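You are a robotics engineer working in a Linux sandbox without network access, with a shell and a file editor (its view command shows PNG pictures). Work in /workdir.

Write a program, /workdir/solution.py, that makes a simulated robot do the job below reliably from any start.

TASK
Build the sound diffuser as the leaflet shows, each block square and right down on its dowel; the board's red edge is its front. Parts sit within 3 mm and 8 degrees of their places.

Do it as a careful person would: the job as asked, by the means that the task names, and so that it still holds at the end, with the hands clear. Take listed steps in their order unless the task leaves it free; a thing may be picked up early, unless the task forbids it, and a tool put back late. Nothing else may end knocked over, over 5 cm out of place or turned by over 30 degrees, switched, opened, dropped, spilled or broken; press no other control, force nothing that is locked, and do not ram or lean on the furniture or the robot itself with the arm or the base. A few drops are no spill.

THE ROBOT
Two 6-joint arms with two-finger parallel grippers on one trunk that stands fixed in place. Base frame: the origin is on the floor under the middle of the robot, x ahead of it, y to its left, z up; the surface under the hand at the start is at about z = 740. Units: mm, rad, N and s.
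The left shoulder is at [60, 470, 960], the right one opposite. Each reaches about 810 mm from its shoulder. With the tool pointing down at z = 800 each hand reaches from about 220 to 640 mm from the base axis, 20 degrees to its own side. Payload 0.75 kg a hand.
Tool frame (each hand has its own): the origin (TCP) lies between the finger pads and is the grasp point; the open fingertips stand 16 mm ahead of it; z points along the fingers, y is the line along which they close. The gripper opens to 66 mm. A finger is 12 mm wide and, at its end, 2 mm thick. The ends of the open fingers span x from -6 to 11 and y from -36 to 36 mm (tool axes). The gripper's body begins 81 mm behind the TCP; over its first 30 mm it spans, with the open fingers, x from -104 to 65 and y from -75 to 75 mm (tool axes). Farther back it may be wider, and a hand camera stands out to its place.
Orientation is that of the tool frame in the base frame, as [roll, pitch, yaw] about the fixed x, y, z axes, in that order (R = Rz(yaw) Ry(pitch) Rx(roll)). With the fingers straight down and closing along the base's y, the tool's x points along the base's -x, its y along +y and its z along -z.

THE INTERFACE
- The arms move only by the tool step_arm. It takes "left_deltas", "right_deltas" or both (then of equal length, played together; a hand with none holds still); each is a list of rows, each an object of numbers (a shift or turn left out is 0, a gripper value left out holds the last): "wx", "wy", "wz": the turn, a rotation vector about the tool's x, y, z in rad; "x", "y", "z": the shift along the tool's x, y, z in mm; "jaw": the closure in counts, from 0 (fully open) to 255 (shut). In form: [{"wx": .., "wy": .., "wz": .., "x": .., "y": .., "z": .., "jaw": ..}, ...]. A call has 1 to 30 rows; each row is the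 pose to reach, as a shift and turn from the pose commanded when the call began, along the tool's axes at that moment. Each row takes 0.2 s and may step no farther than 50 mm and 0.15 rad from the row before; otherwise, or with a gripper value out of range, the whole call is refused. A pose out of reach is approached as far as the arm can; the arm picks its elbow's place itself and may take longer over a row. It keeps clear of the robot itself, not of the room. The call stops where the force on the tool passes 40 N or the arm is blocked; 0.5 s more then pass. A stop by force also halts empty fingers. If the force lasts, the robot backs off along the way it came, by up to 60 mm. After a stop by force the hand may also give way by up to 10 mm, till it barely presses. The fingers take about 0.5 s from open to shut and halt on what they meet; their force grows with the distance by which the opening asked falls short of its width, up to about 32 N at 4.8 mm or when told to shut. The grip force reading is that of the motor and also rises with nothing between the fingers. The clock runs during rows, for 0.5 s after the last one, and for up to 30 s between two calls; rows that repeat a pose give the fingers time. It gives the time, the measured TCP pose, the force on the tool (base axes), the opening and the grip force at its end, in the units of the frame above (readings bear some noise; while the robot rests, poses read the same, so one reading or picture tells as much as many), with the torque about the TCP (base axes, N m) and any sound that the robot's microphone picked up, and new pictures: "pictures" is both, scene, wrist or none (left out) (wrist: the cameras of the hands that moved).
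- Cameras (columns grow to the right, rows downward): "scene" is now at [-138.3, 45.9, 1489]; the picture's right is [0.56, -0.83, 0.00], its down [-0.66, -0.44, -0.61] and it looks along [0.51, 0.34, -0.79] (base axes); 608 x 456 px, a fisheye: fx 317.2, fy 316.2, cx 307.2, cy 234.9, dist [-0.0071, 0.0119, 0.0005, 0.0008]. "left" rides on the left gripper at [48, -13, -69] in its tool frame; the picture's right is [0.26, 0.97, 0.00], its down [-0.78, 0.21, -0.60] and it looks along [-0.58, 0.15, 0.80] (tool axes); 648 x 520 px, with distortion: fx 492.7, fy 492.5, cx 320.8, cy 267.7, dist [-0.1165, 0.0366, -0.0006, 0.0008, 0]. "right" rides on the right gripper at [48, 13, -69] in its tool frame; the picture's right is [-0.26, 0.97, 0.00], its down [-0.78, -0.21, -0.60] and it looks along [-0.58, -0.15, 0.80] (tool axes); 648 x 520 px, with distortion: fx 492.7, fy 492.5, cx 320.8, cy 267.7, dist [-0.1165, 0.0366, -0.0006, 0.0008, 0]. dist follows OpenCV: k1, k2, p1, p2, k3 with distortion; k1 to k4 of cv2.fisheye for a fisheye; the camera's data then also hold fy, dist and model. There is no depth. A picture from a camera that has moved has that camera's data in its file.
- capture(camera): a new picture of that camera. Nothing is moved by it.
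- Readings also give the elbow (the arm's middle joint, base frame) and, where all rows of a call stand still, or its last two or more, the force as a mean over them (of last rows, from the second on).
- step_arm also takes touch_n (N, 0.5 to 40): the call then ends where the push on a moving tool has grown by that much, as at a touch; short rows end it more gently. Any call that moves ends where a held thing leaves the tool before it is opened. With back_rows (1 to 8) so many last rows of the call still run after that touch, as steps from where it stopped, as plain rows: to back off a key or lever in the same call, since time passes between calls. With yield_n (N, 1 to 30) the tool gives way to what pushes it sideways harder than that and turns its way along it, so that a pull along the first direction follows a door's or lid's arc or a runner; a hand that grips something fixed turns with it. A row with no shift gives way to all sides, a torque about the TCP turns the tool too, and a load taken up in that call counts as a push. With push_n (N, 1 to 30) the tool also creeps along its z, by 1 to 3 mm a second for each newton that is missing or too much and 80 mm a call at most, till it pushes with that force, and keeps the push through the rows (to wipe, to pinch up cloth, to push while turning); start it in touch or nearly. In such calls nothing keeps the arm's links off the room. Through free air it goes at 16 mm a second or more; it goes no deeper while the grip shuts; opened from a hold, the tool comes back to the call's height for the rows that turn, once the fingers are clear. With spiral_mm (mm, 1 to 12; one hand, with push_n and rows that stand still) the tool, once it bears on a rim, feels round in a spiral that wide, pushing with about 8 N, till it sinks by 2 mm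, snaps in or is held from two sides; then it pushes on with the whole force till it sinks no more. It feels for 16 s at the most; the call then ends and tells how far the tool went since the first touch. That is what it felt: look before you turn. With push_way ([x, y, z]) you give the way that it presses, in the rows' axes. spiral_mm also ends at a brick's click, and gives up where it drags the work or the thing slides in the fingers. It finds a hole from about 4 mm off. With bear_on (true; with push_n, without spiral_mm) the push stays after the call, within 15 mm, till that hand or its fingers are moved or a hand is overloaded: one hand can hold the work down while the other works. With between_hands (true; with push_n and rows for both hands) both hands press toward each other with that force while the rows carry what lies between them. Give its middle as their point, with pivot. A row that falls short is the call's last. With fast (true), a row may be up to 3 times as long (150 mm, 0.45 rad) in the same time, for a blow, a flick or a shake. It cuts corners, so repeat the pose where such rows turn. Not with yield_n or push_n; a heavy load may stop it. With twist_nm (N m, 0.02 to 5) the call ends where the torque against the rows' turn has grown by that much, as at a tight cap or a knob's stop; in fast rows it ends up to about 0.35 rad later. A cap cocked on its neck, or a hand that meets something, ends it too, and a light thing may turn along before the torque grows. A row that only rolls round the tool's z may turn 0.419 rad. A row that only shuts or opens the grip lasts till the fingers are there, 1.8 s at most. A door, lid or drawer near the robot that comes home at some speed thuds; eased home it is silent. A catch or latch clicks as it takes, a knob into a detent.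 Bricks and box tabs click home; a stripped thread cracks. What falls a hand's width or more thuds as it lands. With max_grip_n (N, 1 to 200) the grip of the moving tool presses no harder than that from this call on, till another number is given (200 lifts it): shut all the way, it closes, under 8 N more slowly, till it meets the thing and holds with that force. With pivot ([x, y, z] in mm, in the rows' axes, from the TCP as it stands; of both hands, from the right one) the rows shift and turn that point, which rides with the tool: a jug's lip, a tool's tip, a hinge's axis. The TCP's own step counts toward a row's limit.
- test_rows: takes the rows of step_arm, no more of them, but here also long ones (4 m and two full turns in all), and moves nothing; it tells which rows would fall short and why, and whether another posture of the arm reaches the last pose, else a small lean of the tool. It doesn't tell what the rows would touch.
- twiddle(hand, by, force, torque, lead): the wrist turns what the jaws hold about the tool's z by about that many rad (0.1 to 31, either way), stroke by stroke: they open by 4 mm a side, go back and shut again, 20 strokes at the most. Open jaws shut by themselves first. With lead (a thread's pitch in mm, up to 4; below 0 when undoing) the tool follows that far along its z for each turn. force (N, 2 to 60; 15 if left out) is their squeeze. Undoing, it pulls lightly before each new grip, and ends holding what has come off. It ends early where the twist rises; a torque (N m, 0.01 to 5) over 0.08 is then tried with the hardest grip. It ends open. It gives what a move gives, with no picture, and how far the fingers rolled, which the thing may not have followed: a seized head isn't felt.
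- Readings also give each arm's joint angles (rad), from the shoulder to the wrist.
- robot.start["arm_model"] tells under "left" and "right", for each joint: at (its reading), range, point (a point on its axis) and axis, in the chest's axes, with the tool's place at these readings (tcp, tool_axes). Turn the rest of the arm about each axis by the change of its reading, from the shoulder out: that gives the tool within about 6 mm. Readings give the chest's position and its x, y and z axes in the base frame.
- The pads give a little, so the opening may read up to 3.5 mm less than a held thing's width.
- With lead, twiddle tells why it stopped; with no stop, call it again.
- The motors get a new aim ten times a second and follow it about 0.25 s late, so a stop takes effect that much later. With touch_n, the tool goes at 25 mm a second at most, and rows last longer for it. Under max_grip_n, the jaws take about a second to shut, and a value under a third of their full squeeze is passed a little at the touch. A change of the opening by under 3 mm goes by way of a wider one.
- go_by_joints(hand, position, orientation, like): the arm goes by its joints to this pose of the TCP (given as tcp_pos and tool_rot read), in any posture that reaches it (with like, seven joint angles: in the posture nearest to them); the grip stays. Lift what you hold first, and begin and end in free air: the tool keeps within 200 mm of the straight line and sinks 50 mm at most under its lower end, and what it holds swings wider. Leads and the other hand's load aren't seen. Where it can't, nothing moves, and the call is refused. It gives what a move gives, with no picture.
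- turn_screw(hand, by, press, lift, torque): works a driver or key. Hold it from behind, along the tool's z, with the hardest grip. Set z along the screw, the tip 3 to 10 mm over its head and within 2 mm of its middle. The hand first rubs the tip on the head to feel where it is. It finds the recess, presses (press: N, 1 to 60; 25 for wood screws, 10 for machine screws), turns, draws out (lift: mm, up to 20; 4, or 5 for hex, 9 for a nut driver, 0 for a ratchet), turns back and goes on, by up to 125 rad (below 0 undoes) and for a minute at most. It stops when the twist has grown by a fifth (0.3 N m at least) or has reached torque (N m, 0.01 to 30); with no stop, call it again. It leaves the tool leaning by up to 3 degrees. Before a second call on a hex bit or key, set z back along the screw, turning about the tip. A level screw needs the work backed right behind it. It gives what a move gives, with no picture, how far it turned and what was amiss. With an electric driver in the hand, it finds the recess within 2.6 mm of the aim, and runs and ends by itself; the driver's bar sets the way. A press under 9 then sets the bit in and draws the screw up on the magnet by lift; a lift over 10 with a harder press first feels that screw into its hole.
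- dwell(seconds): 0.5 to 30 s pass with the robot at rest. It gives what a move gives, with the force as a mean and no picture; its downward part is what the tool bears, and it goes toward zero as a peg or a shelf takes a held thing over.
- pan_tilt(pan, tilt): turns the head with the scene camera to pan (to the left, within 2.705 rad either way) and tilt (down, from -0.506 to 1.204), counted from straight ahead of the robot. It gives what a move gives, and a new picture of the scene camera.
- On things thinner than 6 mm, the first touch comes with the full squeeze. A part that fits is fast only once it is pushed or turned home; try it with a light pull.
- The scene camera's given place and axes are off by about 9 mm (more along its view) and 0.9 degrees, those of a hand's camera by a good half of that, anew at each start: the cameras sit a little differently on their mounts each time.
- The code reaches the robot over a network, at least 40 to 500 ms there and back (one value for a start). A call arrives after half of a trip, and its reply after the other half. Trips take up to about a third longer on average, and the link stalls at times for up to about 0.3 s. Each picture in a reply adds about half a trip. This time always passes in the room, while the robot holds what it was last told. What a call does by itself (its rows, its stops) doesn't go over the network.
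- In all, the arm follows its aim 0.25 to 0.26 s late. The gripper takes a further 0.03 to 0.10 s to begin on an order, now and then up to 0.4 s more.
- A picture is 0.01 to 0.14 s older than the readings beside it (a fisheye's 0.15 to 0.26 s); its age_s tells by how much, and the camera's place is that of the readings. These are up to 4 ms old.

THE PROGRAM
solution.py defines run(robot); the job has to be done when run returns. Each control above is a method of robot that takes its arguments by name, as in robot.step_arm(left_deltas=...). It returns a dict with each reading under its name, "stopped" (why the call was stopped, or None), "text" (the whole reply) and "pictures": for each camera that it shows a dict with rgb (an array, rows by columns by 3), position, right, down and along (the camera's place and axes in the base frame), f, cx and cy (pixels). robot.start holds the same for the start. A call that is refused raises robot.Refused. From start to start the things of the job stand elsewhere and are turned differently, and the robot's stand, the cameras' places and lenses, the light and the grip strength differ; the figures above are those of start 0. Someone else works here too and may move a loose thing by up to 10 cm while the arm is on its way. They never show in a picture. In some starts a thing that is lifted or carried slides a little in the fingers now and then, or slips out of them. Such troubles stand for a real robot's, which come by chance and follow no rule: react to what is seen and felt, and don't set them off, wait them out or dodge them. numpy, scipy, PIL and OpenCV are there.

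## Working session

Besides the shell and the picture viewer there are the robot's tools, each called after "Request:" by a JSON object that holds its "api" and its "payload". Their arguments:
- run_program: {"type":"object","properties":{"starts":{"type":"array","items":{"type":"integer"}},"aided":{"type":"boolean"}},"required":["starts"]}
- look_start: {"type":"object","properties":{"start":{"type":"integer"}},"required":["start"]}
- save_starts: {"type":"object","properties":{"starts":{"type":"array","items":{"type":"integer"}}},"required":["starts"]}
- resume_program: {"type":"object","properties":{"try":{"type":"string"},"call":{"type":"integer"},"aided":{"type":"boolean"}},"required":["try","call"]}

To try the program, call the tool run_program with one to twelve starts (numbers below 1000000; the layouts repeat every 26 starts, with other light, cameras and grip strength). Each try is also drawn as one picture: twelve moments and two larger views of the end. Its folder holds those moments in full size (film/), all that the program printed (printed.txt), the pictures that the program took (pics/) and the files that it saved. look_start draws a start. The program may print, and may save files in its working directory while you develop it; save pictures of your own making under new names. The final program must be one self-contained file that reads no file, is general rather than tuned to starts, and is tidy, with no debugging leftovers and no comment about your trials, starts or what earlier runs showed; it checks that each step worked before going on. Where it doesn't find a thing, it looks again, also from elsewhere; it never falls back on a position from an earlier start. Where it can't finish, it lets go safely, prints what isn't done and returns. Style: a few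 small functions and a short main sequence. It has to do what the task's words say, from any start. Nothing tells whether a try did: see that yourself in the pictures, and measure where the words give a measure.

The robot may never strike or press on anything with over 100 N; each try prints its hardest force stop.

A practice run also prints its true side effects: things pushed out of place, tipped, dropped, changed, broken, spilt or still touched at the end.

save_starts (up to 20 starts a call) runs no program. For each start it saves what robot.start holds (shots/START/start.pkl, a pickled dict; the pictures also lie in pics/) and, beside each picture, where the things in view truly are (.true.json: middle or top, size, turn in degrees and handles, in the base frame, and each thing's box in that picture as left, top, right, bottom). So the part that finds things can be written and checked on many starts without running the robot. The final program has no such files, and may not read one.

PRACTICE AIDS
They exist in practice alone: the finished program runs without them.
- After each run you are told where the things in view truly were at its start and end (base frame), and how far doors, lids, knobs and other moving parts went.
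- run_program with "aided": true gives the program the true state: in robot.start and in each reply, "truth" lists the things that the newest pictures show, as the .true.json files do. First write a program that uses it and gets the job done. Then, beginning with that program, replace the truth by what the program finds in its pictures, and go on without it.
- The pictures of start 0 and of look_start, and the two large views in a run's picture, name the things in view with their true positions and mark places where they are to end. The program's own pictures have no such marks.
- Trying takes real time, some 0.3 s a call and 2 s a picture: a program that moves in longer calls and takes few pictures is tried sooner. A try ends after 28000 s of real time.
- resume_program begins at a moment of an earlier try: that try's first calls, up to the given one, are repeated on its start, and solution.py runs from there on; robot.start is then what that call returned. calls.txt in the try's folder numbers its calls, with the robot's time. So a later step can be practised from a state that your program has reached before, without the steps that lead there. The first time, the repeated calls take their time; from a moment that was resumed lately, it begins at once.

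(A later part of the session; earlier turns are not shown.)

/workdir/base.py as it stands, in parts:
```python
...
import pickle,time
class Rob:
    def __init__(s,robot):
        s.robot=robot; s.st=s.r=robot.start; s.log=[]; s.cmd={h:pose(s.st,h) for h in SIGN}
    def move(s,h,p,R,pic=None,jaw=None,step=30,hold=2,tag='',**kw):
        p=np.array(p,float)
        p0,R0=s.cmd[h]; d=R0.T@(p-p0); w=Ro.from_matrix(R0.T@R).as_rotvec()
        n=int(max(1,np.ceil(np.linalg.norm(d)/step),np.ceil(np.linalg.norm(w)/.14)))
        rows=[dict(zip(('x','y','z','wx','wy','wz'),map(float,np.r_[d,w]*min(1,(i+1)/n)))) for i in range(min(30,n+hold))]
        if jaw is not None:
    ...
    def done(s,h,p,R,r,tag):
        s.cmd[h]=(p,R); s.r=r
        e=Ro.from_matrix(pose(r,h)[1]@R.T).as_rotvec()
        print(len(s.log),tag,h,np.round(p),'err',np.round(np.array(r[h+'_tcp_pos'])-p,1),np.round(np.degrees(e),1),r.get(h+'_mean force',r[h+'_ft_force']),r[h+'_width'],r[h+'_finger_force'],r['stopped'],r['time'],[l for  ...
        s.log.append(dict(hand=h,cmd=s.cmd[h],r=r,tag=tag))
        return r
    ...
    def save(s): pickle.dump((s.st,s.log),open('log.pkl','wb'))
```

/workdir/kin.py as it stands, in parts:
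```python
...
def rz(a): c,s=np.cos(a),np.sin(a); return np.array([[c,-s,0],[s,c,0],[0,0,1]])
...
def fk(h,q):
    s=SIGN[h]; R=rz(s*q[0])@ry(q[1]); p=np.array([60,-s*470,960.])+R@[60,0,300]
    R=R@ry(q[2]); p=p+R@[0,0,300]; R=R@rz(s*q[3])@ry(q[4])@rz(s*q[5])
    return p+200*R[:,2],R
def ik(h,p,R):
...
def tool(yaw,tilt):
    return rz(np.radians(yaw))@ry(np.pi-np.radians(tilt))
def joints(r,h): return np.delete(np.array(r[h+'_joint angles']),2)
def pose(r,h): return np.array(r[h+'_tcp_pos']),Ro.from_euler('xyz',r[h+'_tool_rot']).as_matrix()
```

View /workdir/v/a.png

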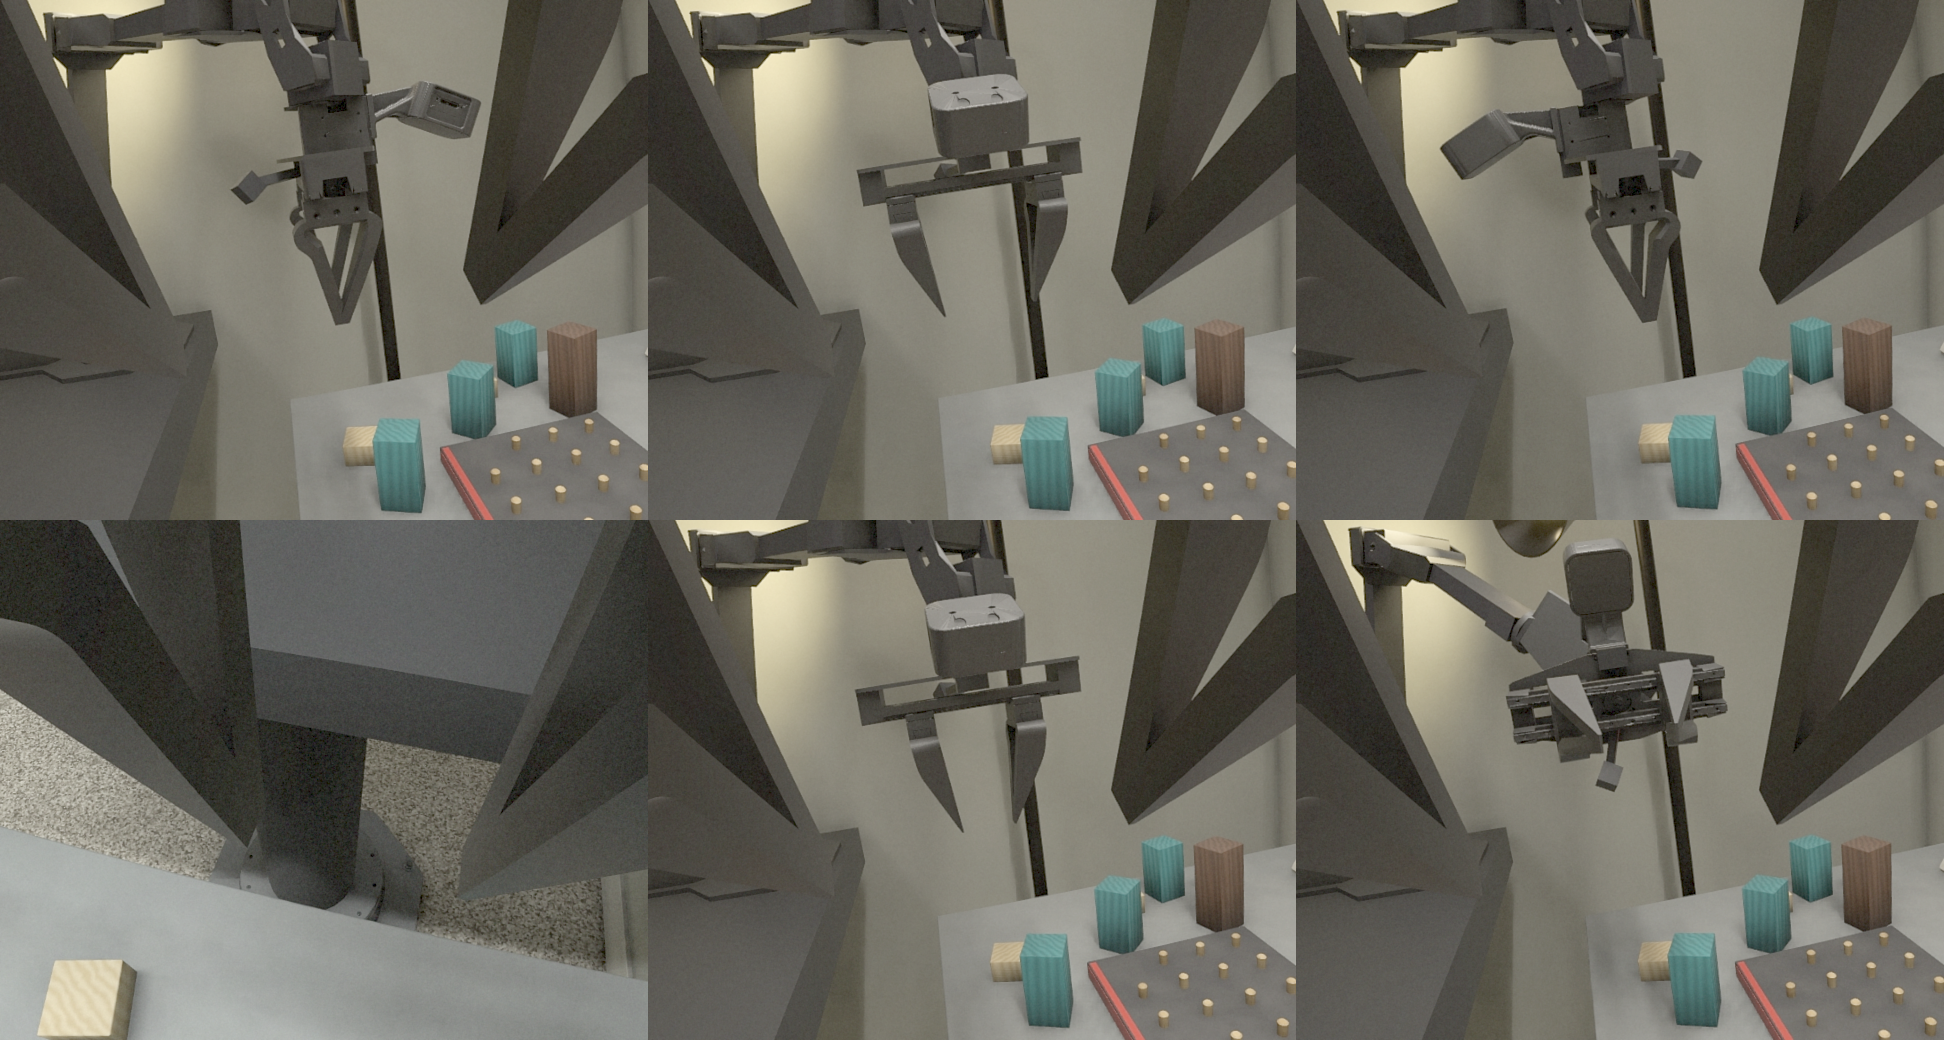

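```bash
cd /workdir; cat > cal1.py <<'E'
from kin import *
import pickle,cv2,sys
from scipy import ndimage as ndi
def K(c): return np.array([[c['f'],0,c['cx']],[0,c['fy'],c['cy']],[0,0,1]])
def cpose(c):
    u,_,v=np.linalg.svd(np.c_[c['right'],c['down'],c['along']]); return np.array(c['position']),u@v
def proj(c,T,P):
    X=(np.asarray(P,float)-T[0])@T[1]; x=X[...,:2]/np.maximum(X[...,2:],1); r2=(x**2).sum(-1,keepdims=True)
    k1,k2,p1,p2,k3=c['dist'];a,b=x[...,:1],x[...,1:]
    x=x*(1+k1*r2+k2*r2*r2)+np.concatenate([2*p1*a*b+p2*(r2+2*a*a),p1*(r2+2*b*b)+2*p2*a*b],-1)
    return x*[c['f'],c['fy']]+[c['cx'],c['cy']]
G=np.array([[(j-1.5)*40,(1.5-i)*40,0] for i in range(4) for j in range(4) if (i,j)!=(3,0)])
D=G@rz(-np.pi/2).T+[530,130,770]
def find(c):
    T=cpose(c); im=c['rgb'].astype(np.float32)
    g=np.log(im[...,1]+im[...,0]*.3-im[...,2]*.5+12)
    X,Y=np.meshgrid(np.arange(-130,130.),np.arange(-130,130.),indexing='ij')
    P=np.stack([X+530,Y+130,X*0+770],-1); uv=proj(c,T,P).astype(np.float32)
    r=cv2.remap(g,uv[...,0],uv[...,1],1,borderValue=6)
    disk=np.hypot(*np.mgrid[-9:10,-9:10])
    s=ndi.gaussian_filter(r,1.5)-ndi.percentile_filter(r,88,footprint=abs(disk-8)<.5)
    pk=np.argwhere((s==ndi.maximum_filter(s,15))&(s>.3))
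    if len(pk)<6: return None
    Q=P[pk[:,0],pk[:,1]]; U=uv[pk[:,0],pk[:,1]]
    best=(-1e9,)
    for q in Q:
        for d in D:
            o=q-d
            if np.linalg.norm(o)>60: continue
            dd=np.linalg.norm(Q[:,None]-o-D,axis=2); sc=np.maximum(0,1-dd.min(1)/14).sum()-np.linalg.norm(o)/100
            if sc>best[0]: best=(sc,dd.argmin(1),dd.min(1)<14)
    if len(best)<2 or best[2].sum()<7: return None
    idx=best[1][best[2]];Q=Q[best[2]]; out=[]
    lum=im[...,1]+im[...,0]
    for q in Q:
        for it in range(3):
            X,Y=np.mgrid[-6:6.1:.25,-6:6.1:.25]; P=np.stack([X,Y,0*X],-1)+q; uv=proj(c,T,P).astype(np.float32)
            r=cv2.remap(lum,uv[...,0],uv[...,1],1); top=np.median(r[np.hypot(X,Y)<2])
            w=np.clip((r/top-.55)/.15,0,1)*(np.hypot(X,Y)<5.5); q=(P*w[...,None]).sum((0,1))/w.sum()
        out.append(proj(c,T,q))
    return idx,np.array(out)
from scipy.optimize import least_squares
def upd(T,x): return T[0]+x[:3],Ro.from_rotvec(x[3:6]).as_matrix()@T[1]
if __name__=='__main__':
  data={}
  for s in (7,8,13):
    st,log=pickle.load(open(f'runs/004_start{s}/log.pkl','rb')); data[s]=[]
    for i,l in enumerate(log):
        if l['tag']!='cal': continue
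        h=l['hand'];c=l['r']['pictures'][h]; f=find(c)
        if f is None: continue
        T=cpose(c); r=least_squares(lambda x:(proj(c,upd(T,x),D[f[0]])-f[1]).ravel(),np.zeros(6),loss='soft_l1',f_scale=.5,x_scale=[1,1,1,.003,.003,.003])
        if s==7 and i%2: print(s,i,h,len(f[0]),'rms %.2f'%np.sqrt(np.mean(r.fun**2)),np.round(r.x[:3],1),np.round(np.degrees(r.x[3:]),1),np.round(joints(l['r'],h),2))
        data[s].append(dict(i=i,h=h,idx=f[0],uv=f[1],T=upd(T,r.x),T0=T,rms=np.sqrt(np.mean(r.fun**2)),q=joints(l['r'],h),tcp=pose(l['r'],h),cmd=l['cmd'],qprev=joints(log[i-1]['r'],h),c={k:v for k,v in c.items() if k!='rgb'}))
    print(s,len(data[s]))
  pickle.dump(data,open('cal1.pkl','wb'))
E
python3 cal1.py
```

```text
7 1 left 15 rms 0.13 [ 7.2 -1.8 -4.6] [ 0.1 -0.2 -1. ] [ 0.59  0.46  1.36 -0.08  1.26 -0.91]
7 3 left 15 rms 0.10 [ 4.2  6.2 -4.3] [ 0.  0. -1.] [0.73 0.61 1.14 0.02 1.54 0.28]
7 5 left 15 rms 0.08 [-0.8  7.8 -3.4] [ 0.3  0.1 -0.8] [ 0.83  0.88  0.65 -0.11  1.62  1.18]
7 7 left 15 rms 0.05 [-1.5  7.8 -2.9] [ 0.4  0.2 -0.7] [ 0.97  0.89  0.71 -0.34  1.51  1.58]
7 9 left 15 rms 0.14 [ 5.4 -5.7 -4.4] [ 0.1 -0.1 -0.9] [ 0.47  0.59  1.22 -0.06  1.25 -1.48]
7 11 left 15 rms 0.08 [ 1.7  7.4 -4.8] [-0.  -0.1 -0.9] [0.71 0.74 0.86 0.1  1.68 0.56]
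7 13 left 15 rms 0.07 [ 2.6  7.4 -1.6] [ 0.4  0.1 -0.7] [ 1.05  0.6   1.29 -0.41  1.22  1.31]
7 15 left 15 rms 0.08 [-4.   6.8 -4.6] [ 0.2  0.  -0.8] [ 0.86  0.97  0.4  -0.02  1.7   1.59]
7 17 left 15 rms 0.11 [ 1.2  7.6 -4. ] [ 0.1  0.  -0.9] [0.74 0.86 0.74 0.02 1.67 0.67]
7 19 left 15 rms 0.76 [ 3.9 -5.7 -5. ] [ 0.1 -0.  -0.8] [ 0.56  0.87  0.73 -0.13  1.58 -1.56]
7 21 left 15 rms 0.37 [ 4.  -4.2 -5.4] [ 0.1  0.  -0.7] [ 0.69  0.69  0.9  -0.43  1.55 -1.58]
7 23 left 14 rms 0.10 [ 4.4  5.5 -5.5] [-0.1 -0.  -0.9] [ 0.64  0.9   0.57  0.05  1.88 -0.03]
7 25 left 14 rms 0.10 [ 7.  -2.  -5.1] [ 0.1 -0.3 -1. ] [ 0.49  0.44  1.48  0.1   1.17 -0.84]
7 27 left 15 rms 0.08 [ 6.5  3.9 -4.4] [ 0.2 -0.2 -0.9] [0.7  0.24 1.7  0.02 1.08 0.08]
7 29 left 15 rms 0.07 [ 4.7  5.3 -4.9] [ 0.2 -0.2 -1. ] [0.74 0.29 1.6  0.05 1.2  0.32]
7 31 left 15 rms 0.11 [ 5.3 -4.3 -5.5] [ 0.   0.1 -0.9] [ 0.56  0.72  0.86 -0.25  1.59 -1.51]
7 33 left 13 rms 0.15 [ 2.9 -6.1 -6. ] [-0.1  0.1 -0.8] [ 0.6   1.05  0.32 -0.14  1.83 -1.74]
7 35 left 14 rms 0.18 [ 4.5 -3.2 -5.5] [-0.2  0.1 -0.8] [ 0.74  0.97  0.48 -0.34  1.81 -1.39]
7 37 left 13 rms 0.11 [ 5.7  3.9 -4.8] [ 0.2 -0.2 -1. ] [0.65 0.48 1.48 0.07 1.08 0.05]
7 39 left 15 rms 2.01 [ 2.7  6.6 -3.4] [ 0.4  0.4 -1. ] [ 0.72  0.64  1.22 -0.    1.17  0.78]
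7 41 left 15 rms 0.07 [ 7.3  2.5 -4. ] [ 0.2 -0.1 -1. ] [ 0.64  0.19  1.81 -0.02  1.07 -0.21]
7 43 left 15 rms 0.06 [ 4.6  5.8 -2.8] [ 0.4 -0.1 -0.8] [ 1.    0.32  1.79 -0.37  0.84  1.1 ]
7 45 left 14 rms 0.13 [ 4.3 -5.3 -5.7] [ 0.1  0.3 -0.8] [ 0.68  0.91  0.56 -0.34  1.7  -1.67]
7 47 right 15 rms 0.07 [-3.4 -6.9 11.1] [-3.5 -0.7  1.8] [ 0.79  0.97  0.39  0.    1.7  -0.76]
7 49 right 15 rms 0.05 [-6.6 -6.   5.5] [-3.6 -2.3  2.5] [ 1.08  0.69  0.95 -0.11  1.19  0.49]
7 51 right 14 rms 0.06 [-5.2 -6.4  6.1] [-3.4 -2.3  3.2] [ 1.1   0.52  1.31 -0.07  1.03  0.5 ]
7 53 right 15 rms 0.07 [-1.1 -5.7 11.6] [-3.4 -0.8  2.4] [ 0.75  0.67  0.81  0.06  1.63 -0.62]
7 55 right 15 rms 0.05 [-4.  -7.3  7.3] [-3.6 -1.9  3.2] [ 1.    0.56  1.26 -0.06  1.03  0.07]
7 57 right 15 rms 0.06 [-2.3 -6.6 10.2] [-3.5 -1.5  2.9] [ 0.93  0.49  1.19 -0.03  1.31 -0.22]
7 59 right 11 rms 0.07 [-3.4 -9.   5. ] [-3.2 -1.1  4.4] [ 0.78  0.39  1.68  0.31  0.63 -0.67]
7 61 right 13 rms 0.08 [-2.5 -9.2  6.7] [-3.4 -1.3  4.1] [ 0.83  0.36  1.62  0.17  0.78 -0.47]
7 63 right 15 rms 0.06 [-0.3 -8.2  8.3] [-3.5 -1.   2.8] [ 0.7   0.72  0.8   0.23  1.44 -0.82]
7 65 right 15 rms 0.04 [-3.3 -6.7  8. ] [-3.4 -2.2  3.1] [ 1.1   0.37  1.49 -0.15  1.08  0.24]
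7 65
8 65
13 65
```

```bash
cd /workdir; cat > cal2.py <<'E'
from cal1 import *
np.set_printoptions(suppress=True,linewidth=200,precision=2)
data=pickle.load(open('cal1.pkl','rb'))
def frames(h,q):
    s=SIGN[h]; S=np.array([60,-s*470,960.]); R0=rz(s*q[0]); R1=R0@ry(q[1]); E=S+R1@[60,0,300]
    R2=R1@ry(q[2]); W=E+R2@[0,0,300]; R3=R2@rz(s*q[3]); R5=R3@ry(q[4])@rz(s*q[5])
    return np.array([S,S,E,W,W,W]),np.array([s*R0[:,2],R0[:,1],R0[:,1],s*R2[:,2],R3[:,1],s*R5[:,2]]),W+200*R5[:,2],R5
def grav(h,q):
    P,A,p,R=frames(h,q)
    ms=[(1,.8,P[0]+.7*(P[2]-P[0])),(2,.75,P[2]+.6*(P[3]-P[2])),(4,.75,P[3]+85*R[:,2]-8*R[:,0])]
    return np.array([sum(m*9.8e-3*A[j]@np.cross(c-P[j],[0,0,-1]) for k,m,c in ms if k>=j or k==4) for j in range(6)])
for s in data:
  for h in ('left','right'):
    dd=[d for d in data[s] if d['h']==h and d['rms']<.2]
    m=np.array([d['tcp'][1].T@(d['T0'][0]-d['tcp'][0]) for d in dd]); mr=Ro.from_matrix([d['tcp'][1].T@d['T0'][1] for d in dd])
    if s==7: print('mount',m.mean(0),m.std(0),np.round(mr.mean().as_matrix(),5).tolist(),np.degrees((mr*mr.mean().inv()).as_rotvec().std(0)))
    A=[];y=[]
    for d in dd:
        P,Ax,p,R=frames(h,d['q']); c=d['T0'][0]; ref=np.array([530,130,770.])
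        w=Ro.from_matrix(d['T'][1]@d['T0'][1].T).as_rotvec(); v=d['T'][0]-c+np.cross(w,ref-c)
        k=np.pi/180
        J=np.array([np.r_[np.cross(a,ref-pp)*k,a] for pp,a in zip(P,Ax)]).T
        M=np.array([np.r_[a,0,0,0] for a in R.T]+[np.r_[np.cross(a,ref-c)*k,a] for a in R.T]).T
        g=grav(h,d['q']); e=ik(h,*d['cmd'])-d['q']
        A.append(np.hstack([M,J,J*g,np.eye(6)[:,:3],J*np.tanh(g/.05),J*np.sign(d['q']-d['qprev'])])); y.append(np.r_[v,w/k]); d['J']=J
    A=np.array(A);y=np.array(y);W=np.array([1,1,1,5,5,5.])*2
    for name,sg in (('offs',[5]*3+[.5]*3+[2]*6+[1e-6]*21),('+grav',[5]*3+[.5]*3+[2]*6+[1]*6+[1e-6]*15),('+base',[5]*3+[.5]*3+[2]*6+[1]*6+[5]*3+[1e-6]*12),('+play',[5]*3+[.5]*3+[2]*6+[1]*6+[1e-6]*3+[1]*12)):
        B=(A*W[:,None]).reshape(-1,A.shape[2]); x=np.linalg.solve(B.T@B+np.diag(1/np.array(sg)**2),B.T@(y*W).ravel())
        r=y-A@x
        print(s,h,len(dd),name,'res',r.std(0),'x',x[np.array(sg)>1e-3])
E
python3 cal2.py
```

```text
mount [ 47.65 -12.   -69.57] [0.94 0.45 0.25] [[0.25578, -0.77556, -0.57713], [0.96673, 0.20581, 0.15189], [0.00098, -0.59678, 0.8024]] [0.06 0.08 0.03]
7 left 38 offs res [0.22 0.26 0.46 0.09 0.07 0.04] x [-2.44  6.74  5.85 -0.1  -0.07  0.06  0.12 -0.07 -0.1  -0.1   0.24 -0.72]
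7 left 38 +grav res [0.18 0.22 0.45 0.07 0.06 0.04] x [-2.56  6.74  6.6  -0.1  -0.07  0.01  0.13 -0.27 -0.53 -0.11  0.31 -0.78  0.    0.02  0.12  0.47  0.3   0.15]
7 left 38 +base res [0.15 0.18 0.44 0.06 0.07 0.04] x [-2.63  6.95  6.88 -0.1  -0.07 -0.01  0.04  0.08 -0.6  -0.11  0.23 -0.88  0.   -0.    0.1   0.44  0.35  0.09 -1.2  -0.3   1.47]
7 left 38 +play res [0.17 0.22 0.44 0.07 0.07 0.04] x [-2.58  6.74  6.64 -0.1  -0.07 -0.    0.13 -0.21 -0.24 -0.1   0.31 -0.79  0.    0.01  0.06  0.38  0.08  0.01  0.   -0.05 -0.06  0.01  0.02  0.12  0.   -0.   -0.01 -0.    0.   -0.  ]
mount [ 47.74  12.01 -69.08] [0.31 0.14 0.17] [[-0.25624, -0.77647, -0.5757], [0.96661, -0.20544, -0.15316], [0.00065, -0.59572, 0.80319]] [0.06 0.03 0.03]
7 right 20 offs res [0.32 0.57 0.62 0.03 0.08 0.07] x [  3.33   1.83 -11.8   -0.    -0.04  -0.11   0.69   0.84  -0.95  -3.03   2.01  -1.78]
7 right 20 +grav res [0.29 0.55 0.47 0.04 0.08 0.08] x [  3.75   1.93 -12.4    0.    -0.02  -0.12   0.68   1.31  -1.14  -3.02   2.02  -1.79   0.    -0.04  -0.    -0.36   0.08  -0.21]
7 right 20 +base res [0.34 0.32 0.36 0.04 0.04 0.08] x [ 5.68  1.95 -9.22  0.04 -0.21 -0.12  0.74  0.81 -0.44 -3.01  1.99 -1.73  0.   -0.01 -0.04  0.17 -0.05 -0.05  2.04  1.9   3.74]
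7 right 20 +play res [0.3  0.49 0.45 0.05 0.07 0.08] x [  3.9    1.92 -12.18  -0.01   0.02  -0.12   0.68   1.    -0.95  -3.03   1.73  -1.78   0.    -0.03   0.    -0.06   0.08  -0.01   0.     0.25  -0.24  -0.08   0.31  -0.22  -0.     0.     0.01  -0.01
   0.    -0.02]
8 left 38 offs res [0.63 0.74 0.69 0.08 0.1  0.06] x [-4.11 -0.11 -9.19 -0.52 -0.22  0.3   0.09  0.63 -0.73 -1.18  0.85  1.14]
8 left 38 +grav res [0.4  0.5  0.42 0.09 0.09 0.05] x [ -3.83  -0.37 -10.77  -0.53  -0.25   0.13   0.09   1.31   0.7   -1.15   0.76   0.97   0.    -0.06  -0.43  -1.    -0.35  -0.33]
8 left 38 +base res [0.3  0.27 0.39 0.06 0.08 0.04] x [-3.65 -0.65 -8.25 -0.54 -0.27 -0.01  0.11  0.4   1.01 -1.17  0.67  0.86  0.   -0.01 -0.32 -0.39 -0.28 -0.26  2.09 -1.44  1.05]
8 left 38 +play res [0.4  0.47 0.38 0.09 0.09 0.05] x [ -3.76  -0.43 -10.95  -0.53  -0.25   0.11   0.09   1.06   0.29  -1.17   0.75   0.96   0.    -0.05  -0.34  -0.62  -0.17  -0.01   0.     0.26   0.07  -0.05  -0.01  -0.27  -0.02   0.01   0.04   0.
   0.02  -0.01]
8 right 18 offs res [0.45 0.57 0.44 0.11 0.07 0.03] x [ 4.52 -1.57 -5.64 -0.83  0.05 -0.02 -0.44  0.17 -0.45  0.03  1.66 -0.71]
8 right 18 +grav res [0.33 0.57 0.28 0.1  0.06 0.03] x [ 5.   -1.39 -5.93 -0.83  0.04 -0.02 -0.47  0.52  0.27  0.05  1.63 -0.74  0.   -0.02 -0.27 -0.17  0.71 -0.15]
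8 right 18 +base res [0.25 0.28 0.24 0.06 0.04 0.03] x [ 6.41  0.43 -2.97 -0.68 -0.19 -0.    0.03  0.25  0.65  0.06  1.63 -0.3   0.   -0.01 -0.25  0.36  0.48 -0.01  6.42 -2.07  4.11]
8 right 18 +play res [0.3  0.52 0.29 0.1  0.06 0.04] x [ 5.02 -1.44 -5.67 -0.83  0.02 -0.02 -0.47  0.33  0.2   0.05  1.04 -0.74  0.   -0.01 -0.28  0.02  0.71 -0.01  0.    0.08  0.05 -0.02  0.67 -0.11  0.01  0.01  0.04  0.    0.03 -0.02]
13 left 36 offs res [0.95 0.94 0.74 0.13 0.16 0.04] x [ 3.26  2.59 -6.71  0.1   0.56 -0.1   1.33 -0.61  0.8  -2.35 -2.04 -1.46]
13 left 36 +grav res [0.62 0.62 0.27 0.16 0.12 0.04] x [ 2.88  2.91 -4.47  0.11  0.59  0.01  1.34 -1.59  0.21 -2.39 -1.9  -1.36  0.    0.08  0.2   1.39  0.    0.13]
13 left 36 +base res [0.26 0.24 0.22 0.08 0.11 0.04] x [ 2.76  4.26 -6.12  0.13  0.62  0.07  0.84  0.01 -0.19 -2.38 -1.94 -1.79  0.    0.    0.01  0.74  0.14 -0.02 -6.44 -1.56  1.94]
13 left 36 +play res [0.61 0.55 0.22 0.17 0.11 0.04] x [ 2.84  2.99 -4.41  0.1   0.6   0.01  1.34 -1.27  0.52 -2.37 -1.92 -1.36  0.    0.08  0.08  0.95  0.32  0.    0.   -0.32  0.13  0.05 -0.02  0.07  0.01 -0.03 -0.06 -0.02  0.01  0.02]
13 right 19 offs res [2.93 7.92 1.05 0.24 0.29 0.6 ] x [  0.06   8.03 -24.55  -0.48  -0.93  -0.05  -1.87   0.54   2.84   3.25  -3.93   0.39]
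13 right 19 +grav res [2.85 7.7  1.31 0.26 0.34 0.57] x [ -0.04   7.36 -24.52  -0.27  -1.1   -0.02  -1.84   0.63   7.08   3.41  -3.42   0.32   0.     0.    -1.2    1.1   -1.64   0.03]
13 right 19 +base res [3.1  7.19 1.29 0.14 0.15 0.48] x [ -8.54  13.05 -51.16  -0.08  -0.06  -0.09  -1.08   0.32   4.65   3.47  -2.19   1.08   0.    -0.01  -0.99  -2.36  -2.82  -0.56   8.8  -10.56 -39.84]
13 right 19 +play res [2.7  7.58 1.33 0.29 0.36 0.52] x [ -0.77   7.48 -25.19  -0.23  -1.21  -0.04  -1.9    0.97   6.27   3.46  -2.79   0.25   0.    -0.07  -1.37  -0.29  -1.02  -0.09   0.     0.24   1.57   0.21  -0.84  -1.77   0.07   0.07   0.01  -0.04
   0.08   0.31]
```

```bash
cd /workdir; python3 -c "import matplotlib; print(matplotlib.__version__)"; cat > cal3.py <<'E'
from cal1 import *
src=open('cal2.py').read().split('for s in data:')[0]; exec(src)
W=320;H=220
rows=[]
for s in data:
  im=np.full((H,W*6,3),255,np.uint8)
  for j in range(6):
    cv2.rectangle(im,(j*W,0),(j*W+W,H),(0,0,0)); 
    for k in (-2,-1,0,1,2): cv2.line(im,(j*W,H//2+k*40),(j*W+W,H//2+k*40),(200,200,200) if k else (0,0,0))
    cv2.line(im,(j*W+W//2,0),(j*W+W//2,H),(200,200,200))
    for d in data[s]:
        e=(d['q']-ik(d['h'],*d['cmd']))[j]; m=(d['q']-d['qprev'])[j]
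        cv2.circle(im,(int(j*W+W/2+np.tanh(m*2)*150),int(H/2-e*4000)),2,(255,0,0) if d['h']=='left' else (0,0,255),-1)
  rows.append(im)
  for h in SIGN:
    dd=[d for d in data[s] if d['h']==h]
    e=np.array([d['tcp'][0]-fk(h,d['q'])[0] for d in dd]); w=np.array([Ro.from_matrix(d['tcp'][1]@fk(h,d['q'])[1].T).as_rotvec() for d in dd])
    A=np.vstack([np.c_[d['tcp'][1],np.eye(3)] for d in dd]); y=np.hstack([d['T0'][0]-d['tcp'][0] for d in dd]); x=np.linalg.lstsq(A,y)[0]
    print(s,h,'tcp-fk',e.mean(0),e.std(0),w.mean(0)*1e3,w.std(0)*1e3,'cam',x,(y-A@x).std())
cv2.imwrite('v/a.png',np.vstack(rows))
E
python3 cal3.py
```

```text
7 left tcp-fk [-0.32  0.03  0.68] [0.28 0.36 0.34] [-0.63 -0.57  0.64] [1.07 1.01 1.03] cam [ 47.78 -12.66 -69.19   1.13   0.47   0.44] 0.1539755251769379
7 right tcp-fk [-0.22 -0.21  0.67] [0.26 0.25 0.32] [ 0.79 -0.29 -0.47] [0.78 0.92 0.96] cam [ 47.81  12.75 -69.58   0.79  -0.23  -0.44] 0.14548597502371
8 left tcp-fk [-0.26  0.17  0.6 ] [0.33 0.35 0.35] [-0.39 -0.41  0.85] [0.86 0.93 1.16] cam [ 48.56 -12.91 -69.05  -1.32  -0.5    0.02] 0.15700910963173173
8 right tcp-fk [-0.14 -0.34  0.66] [0.36 0.33 0.39] [ 1.03 -0.76 -0.76] [1.26 0.83 0.85] cam [ 47.81  12.67 -69.62  -0.79   0.36  -0.45] 0.16470873852457707
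13 left tcp-fk [-0.35  0.15  0.47] [0.27 0.33 0.39] [-0.2  -0.01  0.42] [1.23 1.01 0.92] cam [ 47.73 -12.66 -69.33  -0.98   0.18   0.28] 0.15584304272292504
13 right tcp-fk [-0.12 -0.37  0.43] [0.35 0.23 0.38] [ 0.54 -0.22 -0.89] [0.89 1.08 0.86] cam [ 47.8   12.66 -69.07  -0.52   0.47   0.11] 0.15578413019646864Traceback (most recent call last):
  File "<string>", line 1, in <module>
    import matplotlib; print(matplotlib.__version__)
    ^^^^^^^^^^^^^^^^^
ModuleNotFoundError: No module named 'matplotlib'
```

View /workdir/v/a.png

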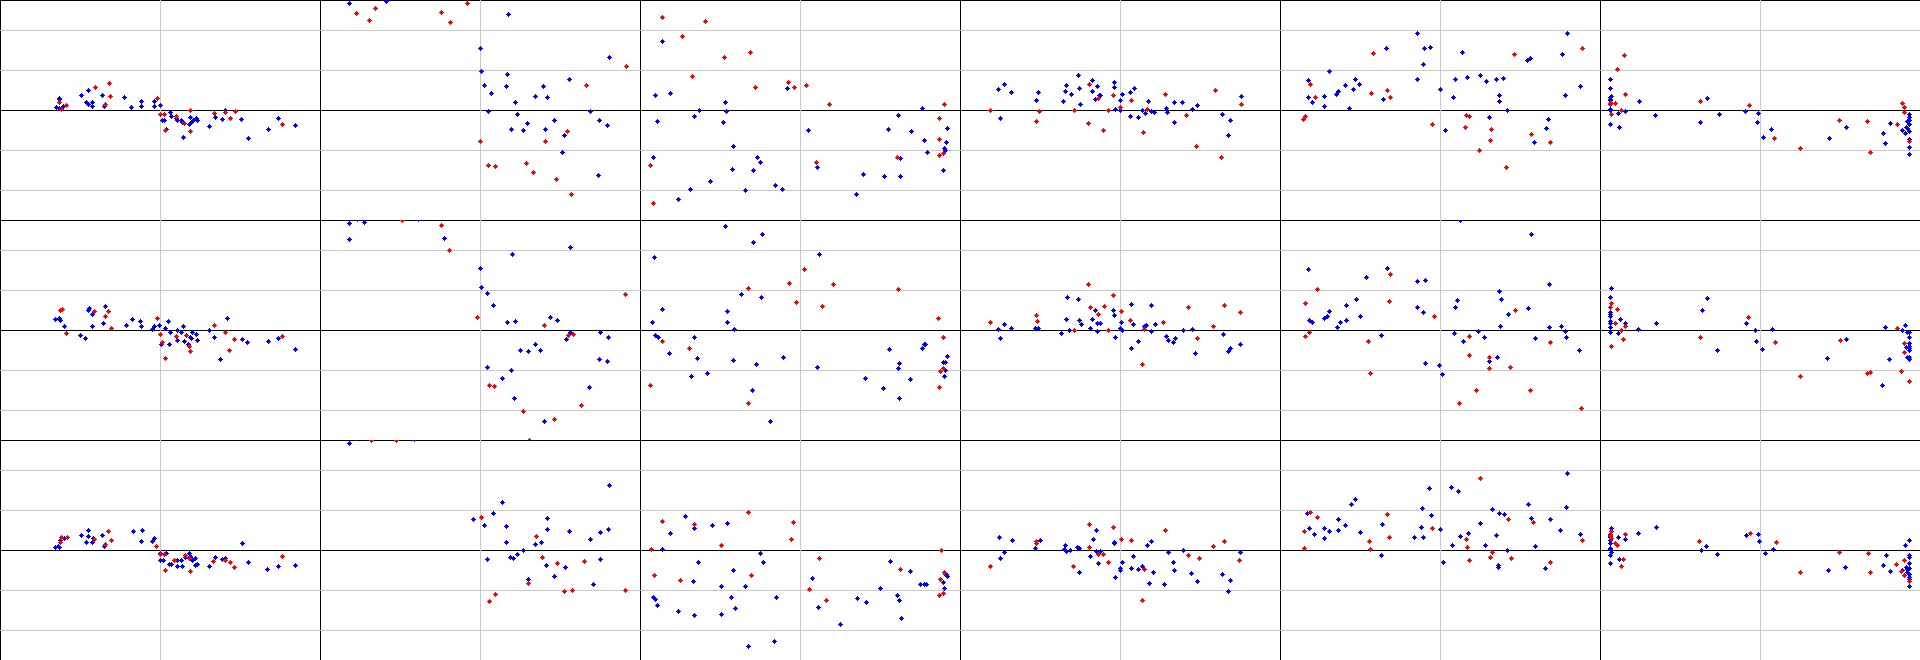

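```bash
cd /workdir; python3 - <<'E'
s=open('base.py').read()
s=s.replace("class Rob:","import builtins\ndef print(*a):\n    with open('out.txt','a') as f: builtins.print(*a,file=f)\nclass Rob:")
s+='''    def go(s,h,p,R,tag='go'):
        p=np.array(p,float); q=ik(h,p,R)
        return s.done(h,p,R,s.robot.go_by_joints(hand=h,position=p.tolist(),orientation=Ro.from_matrix(R).as_euler('xyz').tolist(),like=np.insert(q,2,0).tolist()),tag)
    def dwell(s,h,t): return s.done(h,*s.cmd[h],s.robot.dwell(seconds=t),'dwell')
'''
open('base.py','w').write(s)
E
cat > solution.py <<'E'
import sys; sys.path.insert(0,'/workdir')
from base import *
def run(robot):
    b=Rob(robot); h='left'
    b.go('right',[300,-250,1020],tool(0,0))
    R=tool(0,15); p=np.array([520,130,930.])
    b.go(h,p,R)
    for t in (1,3,10): b.dwell(h,t)
    for d in [(0,0,-10)]*5: p=p+d; b.move(h,p,R,hold=1)
    for t in (1,3,10): b.dwell(h,t)
    for d in [(0,0,10)]*5: p=p+d; b.move(h,p,R,hold=1)
    for t in (1,3,10): b.dwell(h,t)
    q=ik(h,p,R)
    for sg in [1]*12+[-1]*14+[1]*5:
        q=q+sg*np.array([.001,.005,.004,.002,.002,.002]); b.move(h,*fk(h,q),hold=1,tag='j')
    b.save()
E
```

```text
(no output)
```

Request:
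{"api": "run_program", "payload": {"starts": [8], "aided": true}}

```text
start 8: the program ran to its end; ended at 95 s after 52 calls; force stops 0; side effects: none; picture: runs/005_start8/film.png
truly, at the start (base frame, mm): dowelled board middle [530.0, 130.0, 755.0], turned -90.0 degrees; short cream block middle [387.0, 257.0, 752.0], turned 90.0 degrees; short cream block middle [373.0, -28.0, 752.0], turned -101.0 degrees; short cream block middle [394.0, -93.0, 752.0], turned -80.0 degrees; short cream block middle [363.0, 336.0, 752.0], turned -126.0 degrees; teal block middle [347.0, 167.0, 777.0], turned -74.0 degrees; teal block middle [366.0, 49.0, 777.0], turned -97.0 degrees; orange block middle [443.0, -15.0, 765.0], turned -77.0 degrees; teal block middle [472.0, 289.0, 777.0], turned -96.0 degrees; teal block middle [573.0, 273.0, 777.0], turned -106.0 degrees; tall brown block middle [540.0, -10.0, 790.0], turned 145.0 degrees; orange block middle [458.0, -113.0, 765.0], turned -68.0 degrees; orange block middle [653.0, 344.0, 765.0], turned -79.0 degrees; tall brown block middle [666.0, 211.0, 790.0], turned 92.0 degrees; tall brown block middle [613.0, -25.0, 790.0], turned -82.0 degrees; tall brown block middle [638.0, -129.0, 790.0], turned -107.0 degrees
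truly, at the end (base frame, mm): dowelled board middle [530.0, 130.0, 755.0], turned -90.0 degrees; short cream block middle [387.0, 257.0, 752.0], turned 90.0 degrees; short cream block middle [373.0, -28.0, 752.0], turned -101.0 degrees; short cream block middle [394.0, -93.0, 752.0], turned -80.0 degrees; short cream block middle [363.0, 336.0, 752.0], turned -126.0 degrees; teal block middle [347.0, 167.0, 777.0], turned -74.0 degrees; teal block middle [366.0, 49.0, 777.0], turned -97.0 degrees; orange block middle [443.0, -15.0, 765.0], turned -77.0 degrees; teal block middle [472.0, 289.0, 777.0], turned -96.0 degrees; teal block middle [573.0, 273.0, 777.0], turned -106.0 degrees; tall brown block middle [540.0, -10.0, 790.0], turned 145.0 degrees; orange block middle [458.0, -113.0, 765.0], turned -68.0 degrees; orange block middle [653.0, 344.0, 765.0], turned -79.0 degrees; tall brown block middle [666.0, 211.0, 790.0], turned 92.0 degrees; tall brown block middle [613.0, -25.0, 790.0], turned -82.0 degrees; tall brown block middle [638.0, -129.0, 790.0], turned -107.0 degrees
```

```bash
cd /workdir; cat > an1.py <<'E'
from kin import *
import pickle,sys,glob
np.set_printoptions(suppress=True,linewidth=200,precision=1)
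st,log=pickle.load(open(sorted(glob.glob('runs/*'))[-1]+'/log.pkl','rb'))
h='left';q0=ik(h,*log[1]['cmd'])
for l in log[1:]:
    r=l['r'];p,R=pose(r,h);q=ik(h,p,R);qc=ik(h,*l['cmd'])
    print(l['tag'],r['time'],l['cmd'][0][2].round(),p-l['cmd'][0],'q-qc',((q-qc)*1e3).round(),'F',np.array(r.get(h+'_mean force',r[h+'_ft_force'])))
E
python3 an1.py
```

```text
go 3.3 930.0 [-4.   1.2 -8.1] q-qc [ 1.  9.  8.  5.  9. -3.] F [-6.7  4.6 -1.1]
dwell 5.0 930.0 [-2.  -0.1 -8.7] q-qc [ 2. 13.  2.  3.  2. -2.] F [ 0.5 -1.   1.3]
dwell 8.7 930.0 [-2.2  0.5 -9.5] q-qc [ 0. 13.  6.  4.  1. -3.] F [ 0.4 -0.6  1.2]
dwell 19.3 930.0 [ -2.    0.9 -10.9] q-qc [-0. 14.  8.  4. -1. -3.] F [-0.4  0.2  0.8]
 20.4 920.0 [-1.8  0.3 -6.4] q-qc [ 0. 10.  2.  4.  3. -2.] F [ 1.  -1.1  2.3]
 21.4 910.0 [-2.1  0.3 -4.6] q-qc [ 0.  4.  7.  5. -1. -3.] F [ 2.4 -1.   1.5]
 22.5 900.0 [-1.6 -0.1 -4. ] q-qc [ 0.  6.  1.  5.  3. -4.] F [ 1.2 -0.7  1.8]
 23.6 890.0 [-1.5 -0.4 -4.9] q-qc [ 1.  8.  0.  6.  1. -6.] F [ 0.7 -1.4  2.8]
 24.6 880.0 [-2.  0. -5.] q-qc [ 1.  6.  4.  5. -0. -3.] F [ 0.9 -1.   1.8]
dwell 26.3 880.0 [-2.3  0.3 -5.8] q-qc [ 0.  6.  7.  6. -2. -3.] F [ 0.4 -0.5  1.9]
dwell 30.0 880.0 [-2.5  0.5 -7.1] q-qc [ 1.  7.  9.  4. -4. -2.] F [ 0.5 -0.4  1.9]
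dwell 40.6 880.0 [-3.   1.  -9.6] q-qc [ 1. 11. 11.  4. -5. -3.] F [-0.3  0.2  1.4]
 41.7 890.0 [ -2.8   1.8 -14.7] q-qc [ 0. 20. 10.  1. -4.  1.] F [-4.7  3.5 -1.3]
 42.8 900.0 [ -4.2   3.  -21.4] q-qc [-0. 27. 18.  2. -8.  1.] F [-2.5  2.5 -1.1]
 43.8 910.0 [ -4.2   3.3 -26.2] q-qc [-0. 36. 18.  1. -7.  0.] F [-1.5  0.8 -2.1]
 44.9 920.0 [ -4.7   3.7 -31.1] q-qc [-0. 42. 22.  2. -9.  1.] F [ 0.   0.  -2.8]
 45.9 930.0 [ -4.4   3.2 -32.6] q-qc [ 0. 46. 21.  1. -8.  1.] F [-0.9  0.1 -3. ]
dwell 47.6 930.0 [ -4.    3.3 -31.2] q-qc [-1. 43. 21.  2. -9.  0.] F [ 1.4 -1.1 -2.7]
dwell 51.3 930.0 [ -3.9   3.  -29.4] q-qc [-0. 41. 19.  1. -7.  0.] F [ 1.7 -1.4 -2.4]
dwell 61.9 930.0 [ -3.4   2.6 -25.5] q-qc [-1. 35. 18.  3. -7. -1.] F [ 2.4 -2.  -1.6]
j 63.0 926.0 [ -2.    2.4 -21. ] q-qc [-2. 30. 13.  2. -7. -4.] F [ 4.3 -3.4 -0.2]
j 64.1 921.0 [ -1.8   1.4 -16.9] q-qc [ 1. 25.  9. -3. -6. -1.] F [-0.2  0.2 -1. ]
j 65.2 917.0 [ -0.8   2.  -11.8] q-qc [-1. 19.  3. -3.  2.  1.] F [-3.1  3.4  0. ]
j 66.2 913.0 [-0.2  1.3 -8.3] q-qc [-1. 16. -2. -1.  4. -0.] F [-1.8  1.5 -0.3]
j 67.3 909.0 [-0.2  1.8 -7.4] q-qc [-2. 11.  4. -1. -1. -2.] F [ 2.  -1.8  1.8]
j 68.4 904.0 [-0.8  1.3 -5.5] q-qc [-1. 10. -1.  0.  5. -4.] F [-3.8  4.  -0.2]
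j 69.4 900.0 [-0.7  0.3 -5.3] q-qc [-2.  9. -0.  6.  0. -7.] F [-2.9  1.6  0.9]
j 70.5 896.0 [ 0.6  0.8 -3.7] q-qc [-2.  7. -0.  2. -2. -0.] F [-0.4  1.2  1.4]
j 71.6 892.0 [ 0.2  1.6 -4.5] q-qc [-3.  7.  2.  1. -1. -1.] F [-2.1  2.9  0.8]
j 72.6 888.0 [ 0.9  0.7 -3.5] q-qc [-1.  8. -2. -2. -1. -1.] F [0.3 0.  1.9]
j 73.7 884.0 [ 0.6  0.4 -4. ] q-qc [-1.  9. -3.  0.  0. -3.] F [ 0.7 -0.9  1.2]
j 74.8 879.0 [ 0.1  0.6 -3.7] q-qc [-0.  6.  1. -3. -3. -3.] F [0.  0.2 1.7]
j 75.8 884.0 [-2.   1.  -9.2] q-qc [ 1. 16.  2.  1.  3. -2.] F [0.1 1.2 0.3]
j 76.9 888.0 [ -3.8   1.4 -13.1] q-qc [ 2. 20.  6.  1.  3.  1.] F [-4.4  3.6 -0.6]
j 78.0 892.0 [ -4.    0.5 -14.1] q-qc [ 3. 26. -1.  4.  9.  3.] F [-1.   0.9 -0.1]
j 79.1 896.0 [ -3.1  -0.  -15.3] q-qc [ 2. 30. -6.  4.  9. -3.] F [ 1.9 -1.9  0.1]
j 80.2 900.0 [ -3.3  -0.  -19.5] q-qc [ 2. 35. -1.  4.  2. -1.] F [ 5.8 -5.2  0.5]
j 81.2 904.0 [ -4.2   1.8 -23.3] q-qc [ 1. 40.  3.  3.  5. -0.] F [ 1.6 -2.1 -0.4]
j 82.3 909.0 [ -5.3   2.8 -27. ] q-qc [ 2. 44.  7.  2.  6.  0.] F [ 0.2 -0.1 -2.5]
j 83.4 913.0 [ -5.6   2.7 -29.6] q-qc [ 2. 46. 11.  3.  3.  2.] F [ 3.1 -3.2 -2. ]
j 84.4 917.0 [ -5.9   2.9 -31.2] q-qc [ 2. 49. 11.  3.  5.  4.] F [ 0.5 -0.5 -2.9]
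j 85.5 921.0 [ -5.1   1.7 -28. ] q-qc [ 2. 42. 14.  4. -3. -1.] F [ 6.4 -5.4 -1. ]
j 86.6 926.0 [ -4.7   1.8 -29.2] q-qc [ 3. 47.  8. -1.  3.  1.] F [-0.1 -0.9 -2.7]
j 87.6 930.0 [ -5.4   3.  -30. ] q-qc [ 1. 45. 12.  3.  6. -2.] F [ 2.3 -1.6 -3.3]
j 88.7 934.0 [ -5.2   2.9 -30.7] q-qc [ 1. 45. 15.  2.  3.  1.] F [ 2.5 -1.8 -2. ]
j 89.8 939.0 [ -5.    2.4 -29.2] q-qc [ 2. 42. 14.  2.  3.  3.] F [ 4.9 -3.8 -1.1]
j 90.8 934.0 [ -3.6   2.4 -24.5] q-qc [ 1. 36. 12. -0.  1.  1.] F [ 0.8  0.4 -1.4]
j 91.9 930.0 [ -2.    1.7 -19.9] q-qc [ 0. 31.  7. -1. -1. -0.] F [ 3.1 -2.9 -0.7]
j 93.0 926.0 [ -2.5   2.4 -19.3] q-qc [-1. 27. 12.  2. -3. -3.] F [ 5.3 -3.9  1.5]
j 94.1 921.0 [ -1.    2.2 -15. ] q-qc [-2. 22.  9.  1. -5. -7.] F [-0.4  0.1 -0.2]
j 95.2 917.0 [ -1.4   2.6 -11. ] q-qc [-1. 16.  6. -3.  2.  1.] F [-3.   3.7 -0.8]
```

```bash
cd /workdir
python3 -c "
import pickle,cv2,numpy as np
st,log=pickle.load(open('runs/003_start0/log.pkl','rb'))
ims=[l['r']['pictures']['left']['rgb'][:,:,::-1] for l in [log[-1]]+log[-5:-1]]
st,log=pickle.load(open('runs/004_start7/log.pkl','rb'))
ims.append(log[75]['r']['pictures']['left']['rgb'][:,:,::-1])
ims=[np.clip((i/255.)**.6*500,0,255).astype(np.uint8) for i in ims]
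cv2.imwrite('v/a.png',np.vstack([np.hstack(ims[:3]),np.hstack(ims[3:6])]))
"
```

```text
(no output)
```

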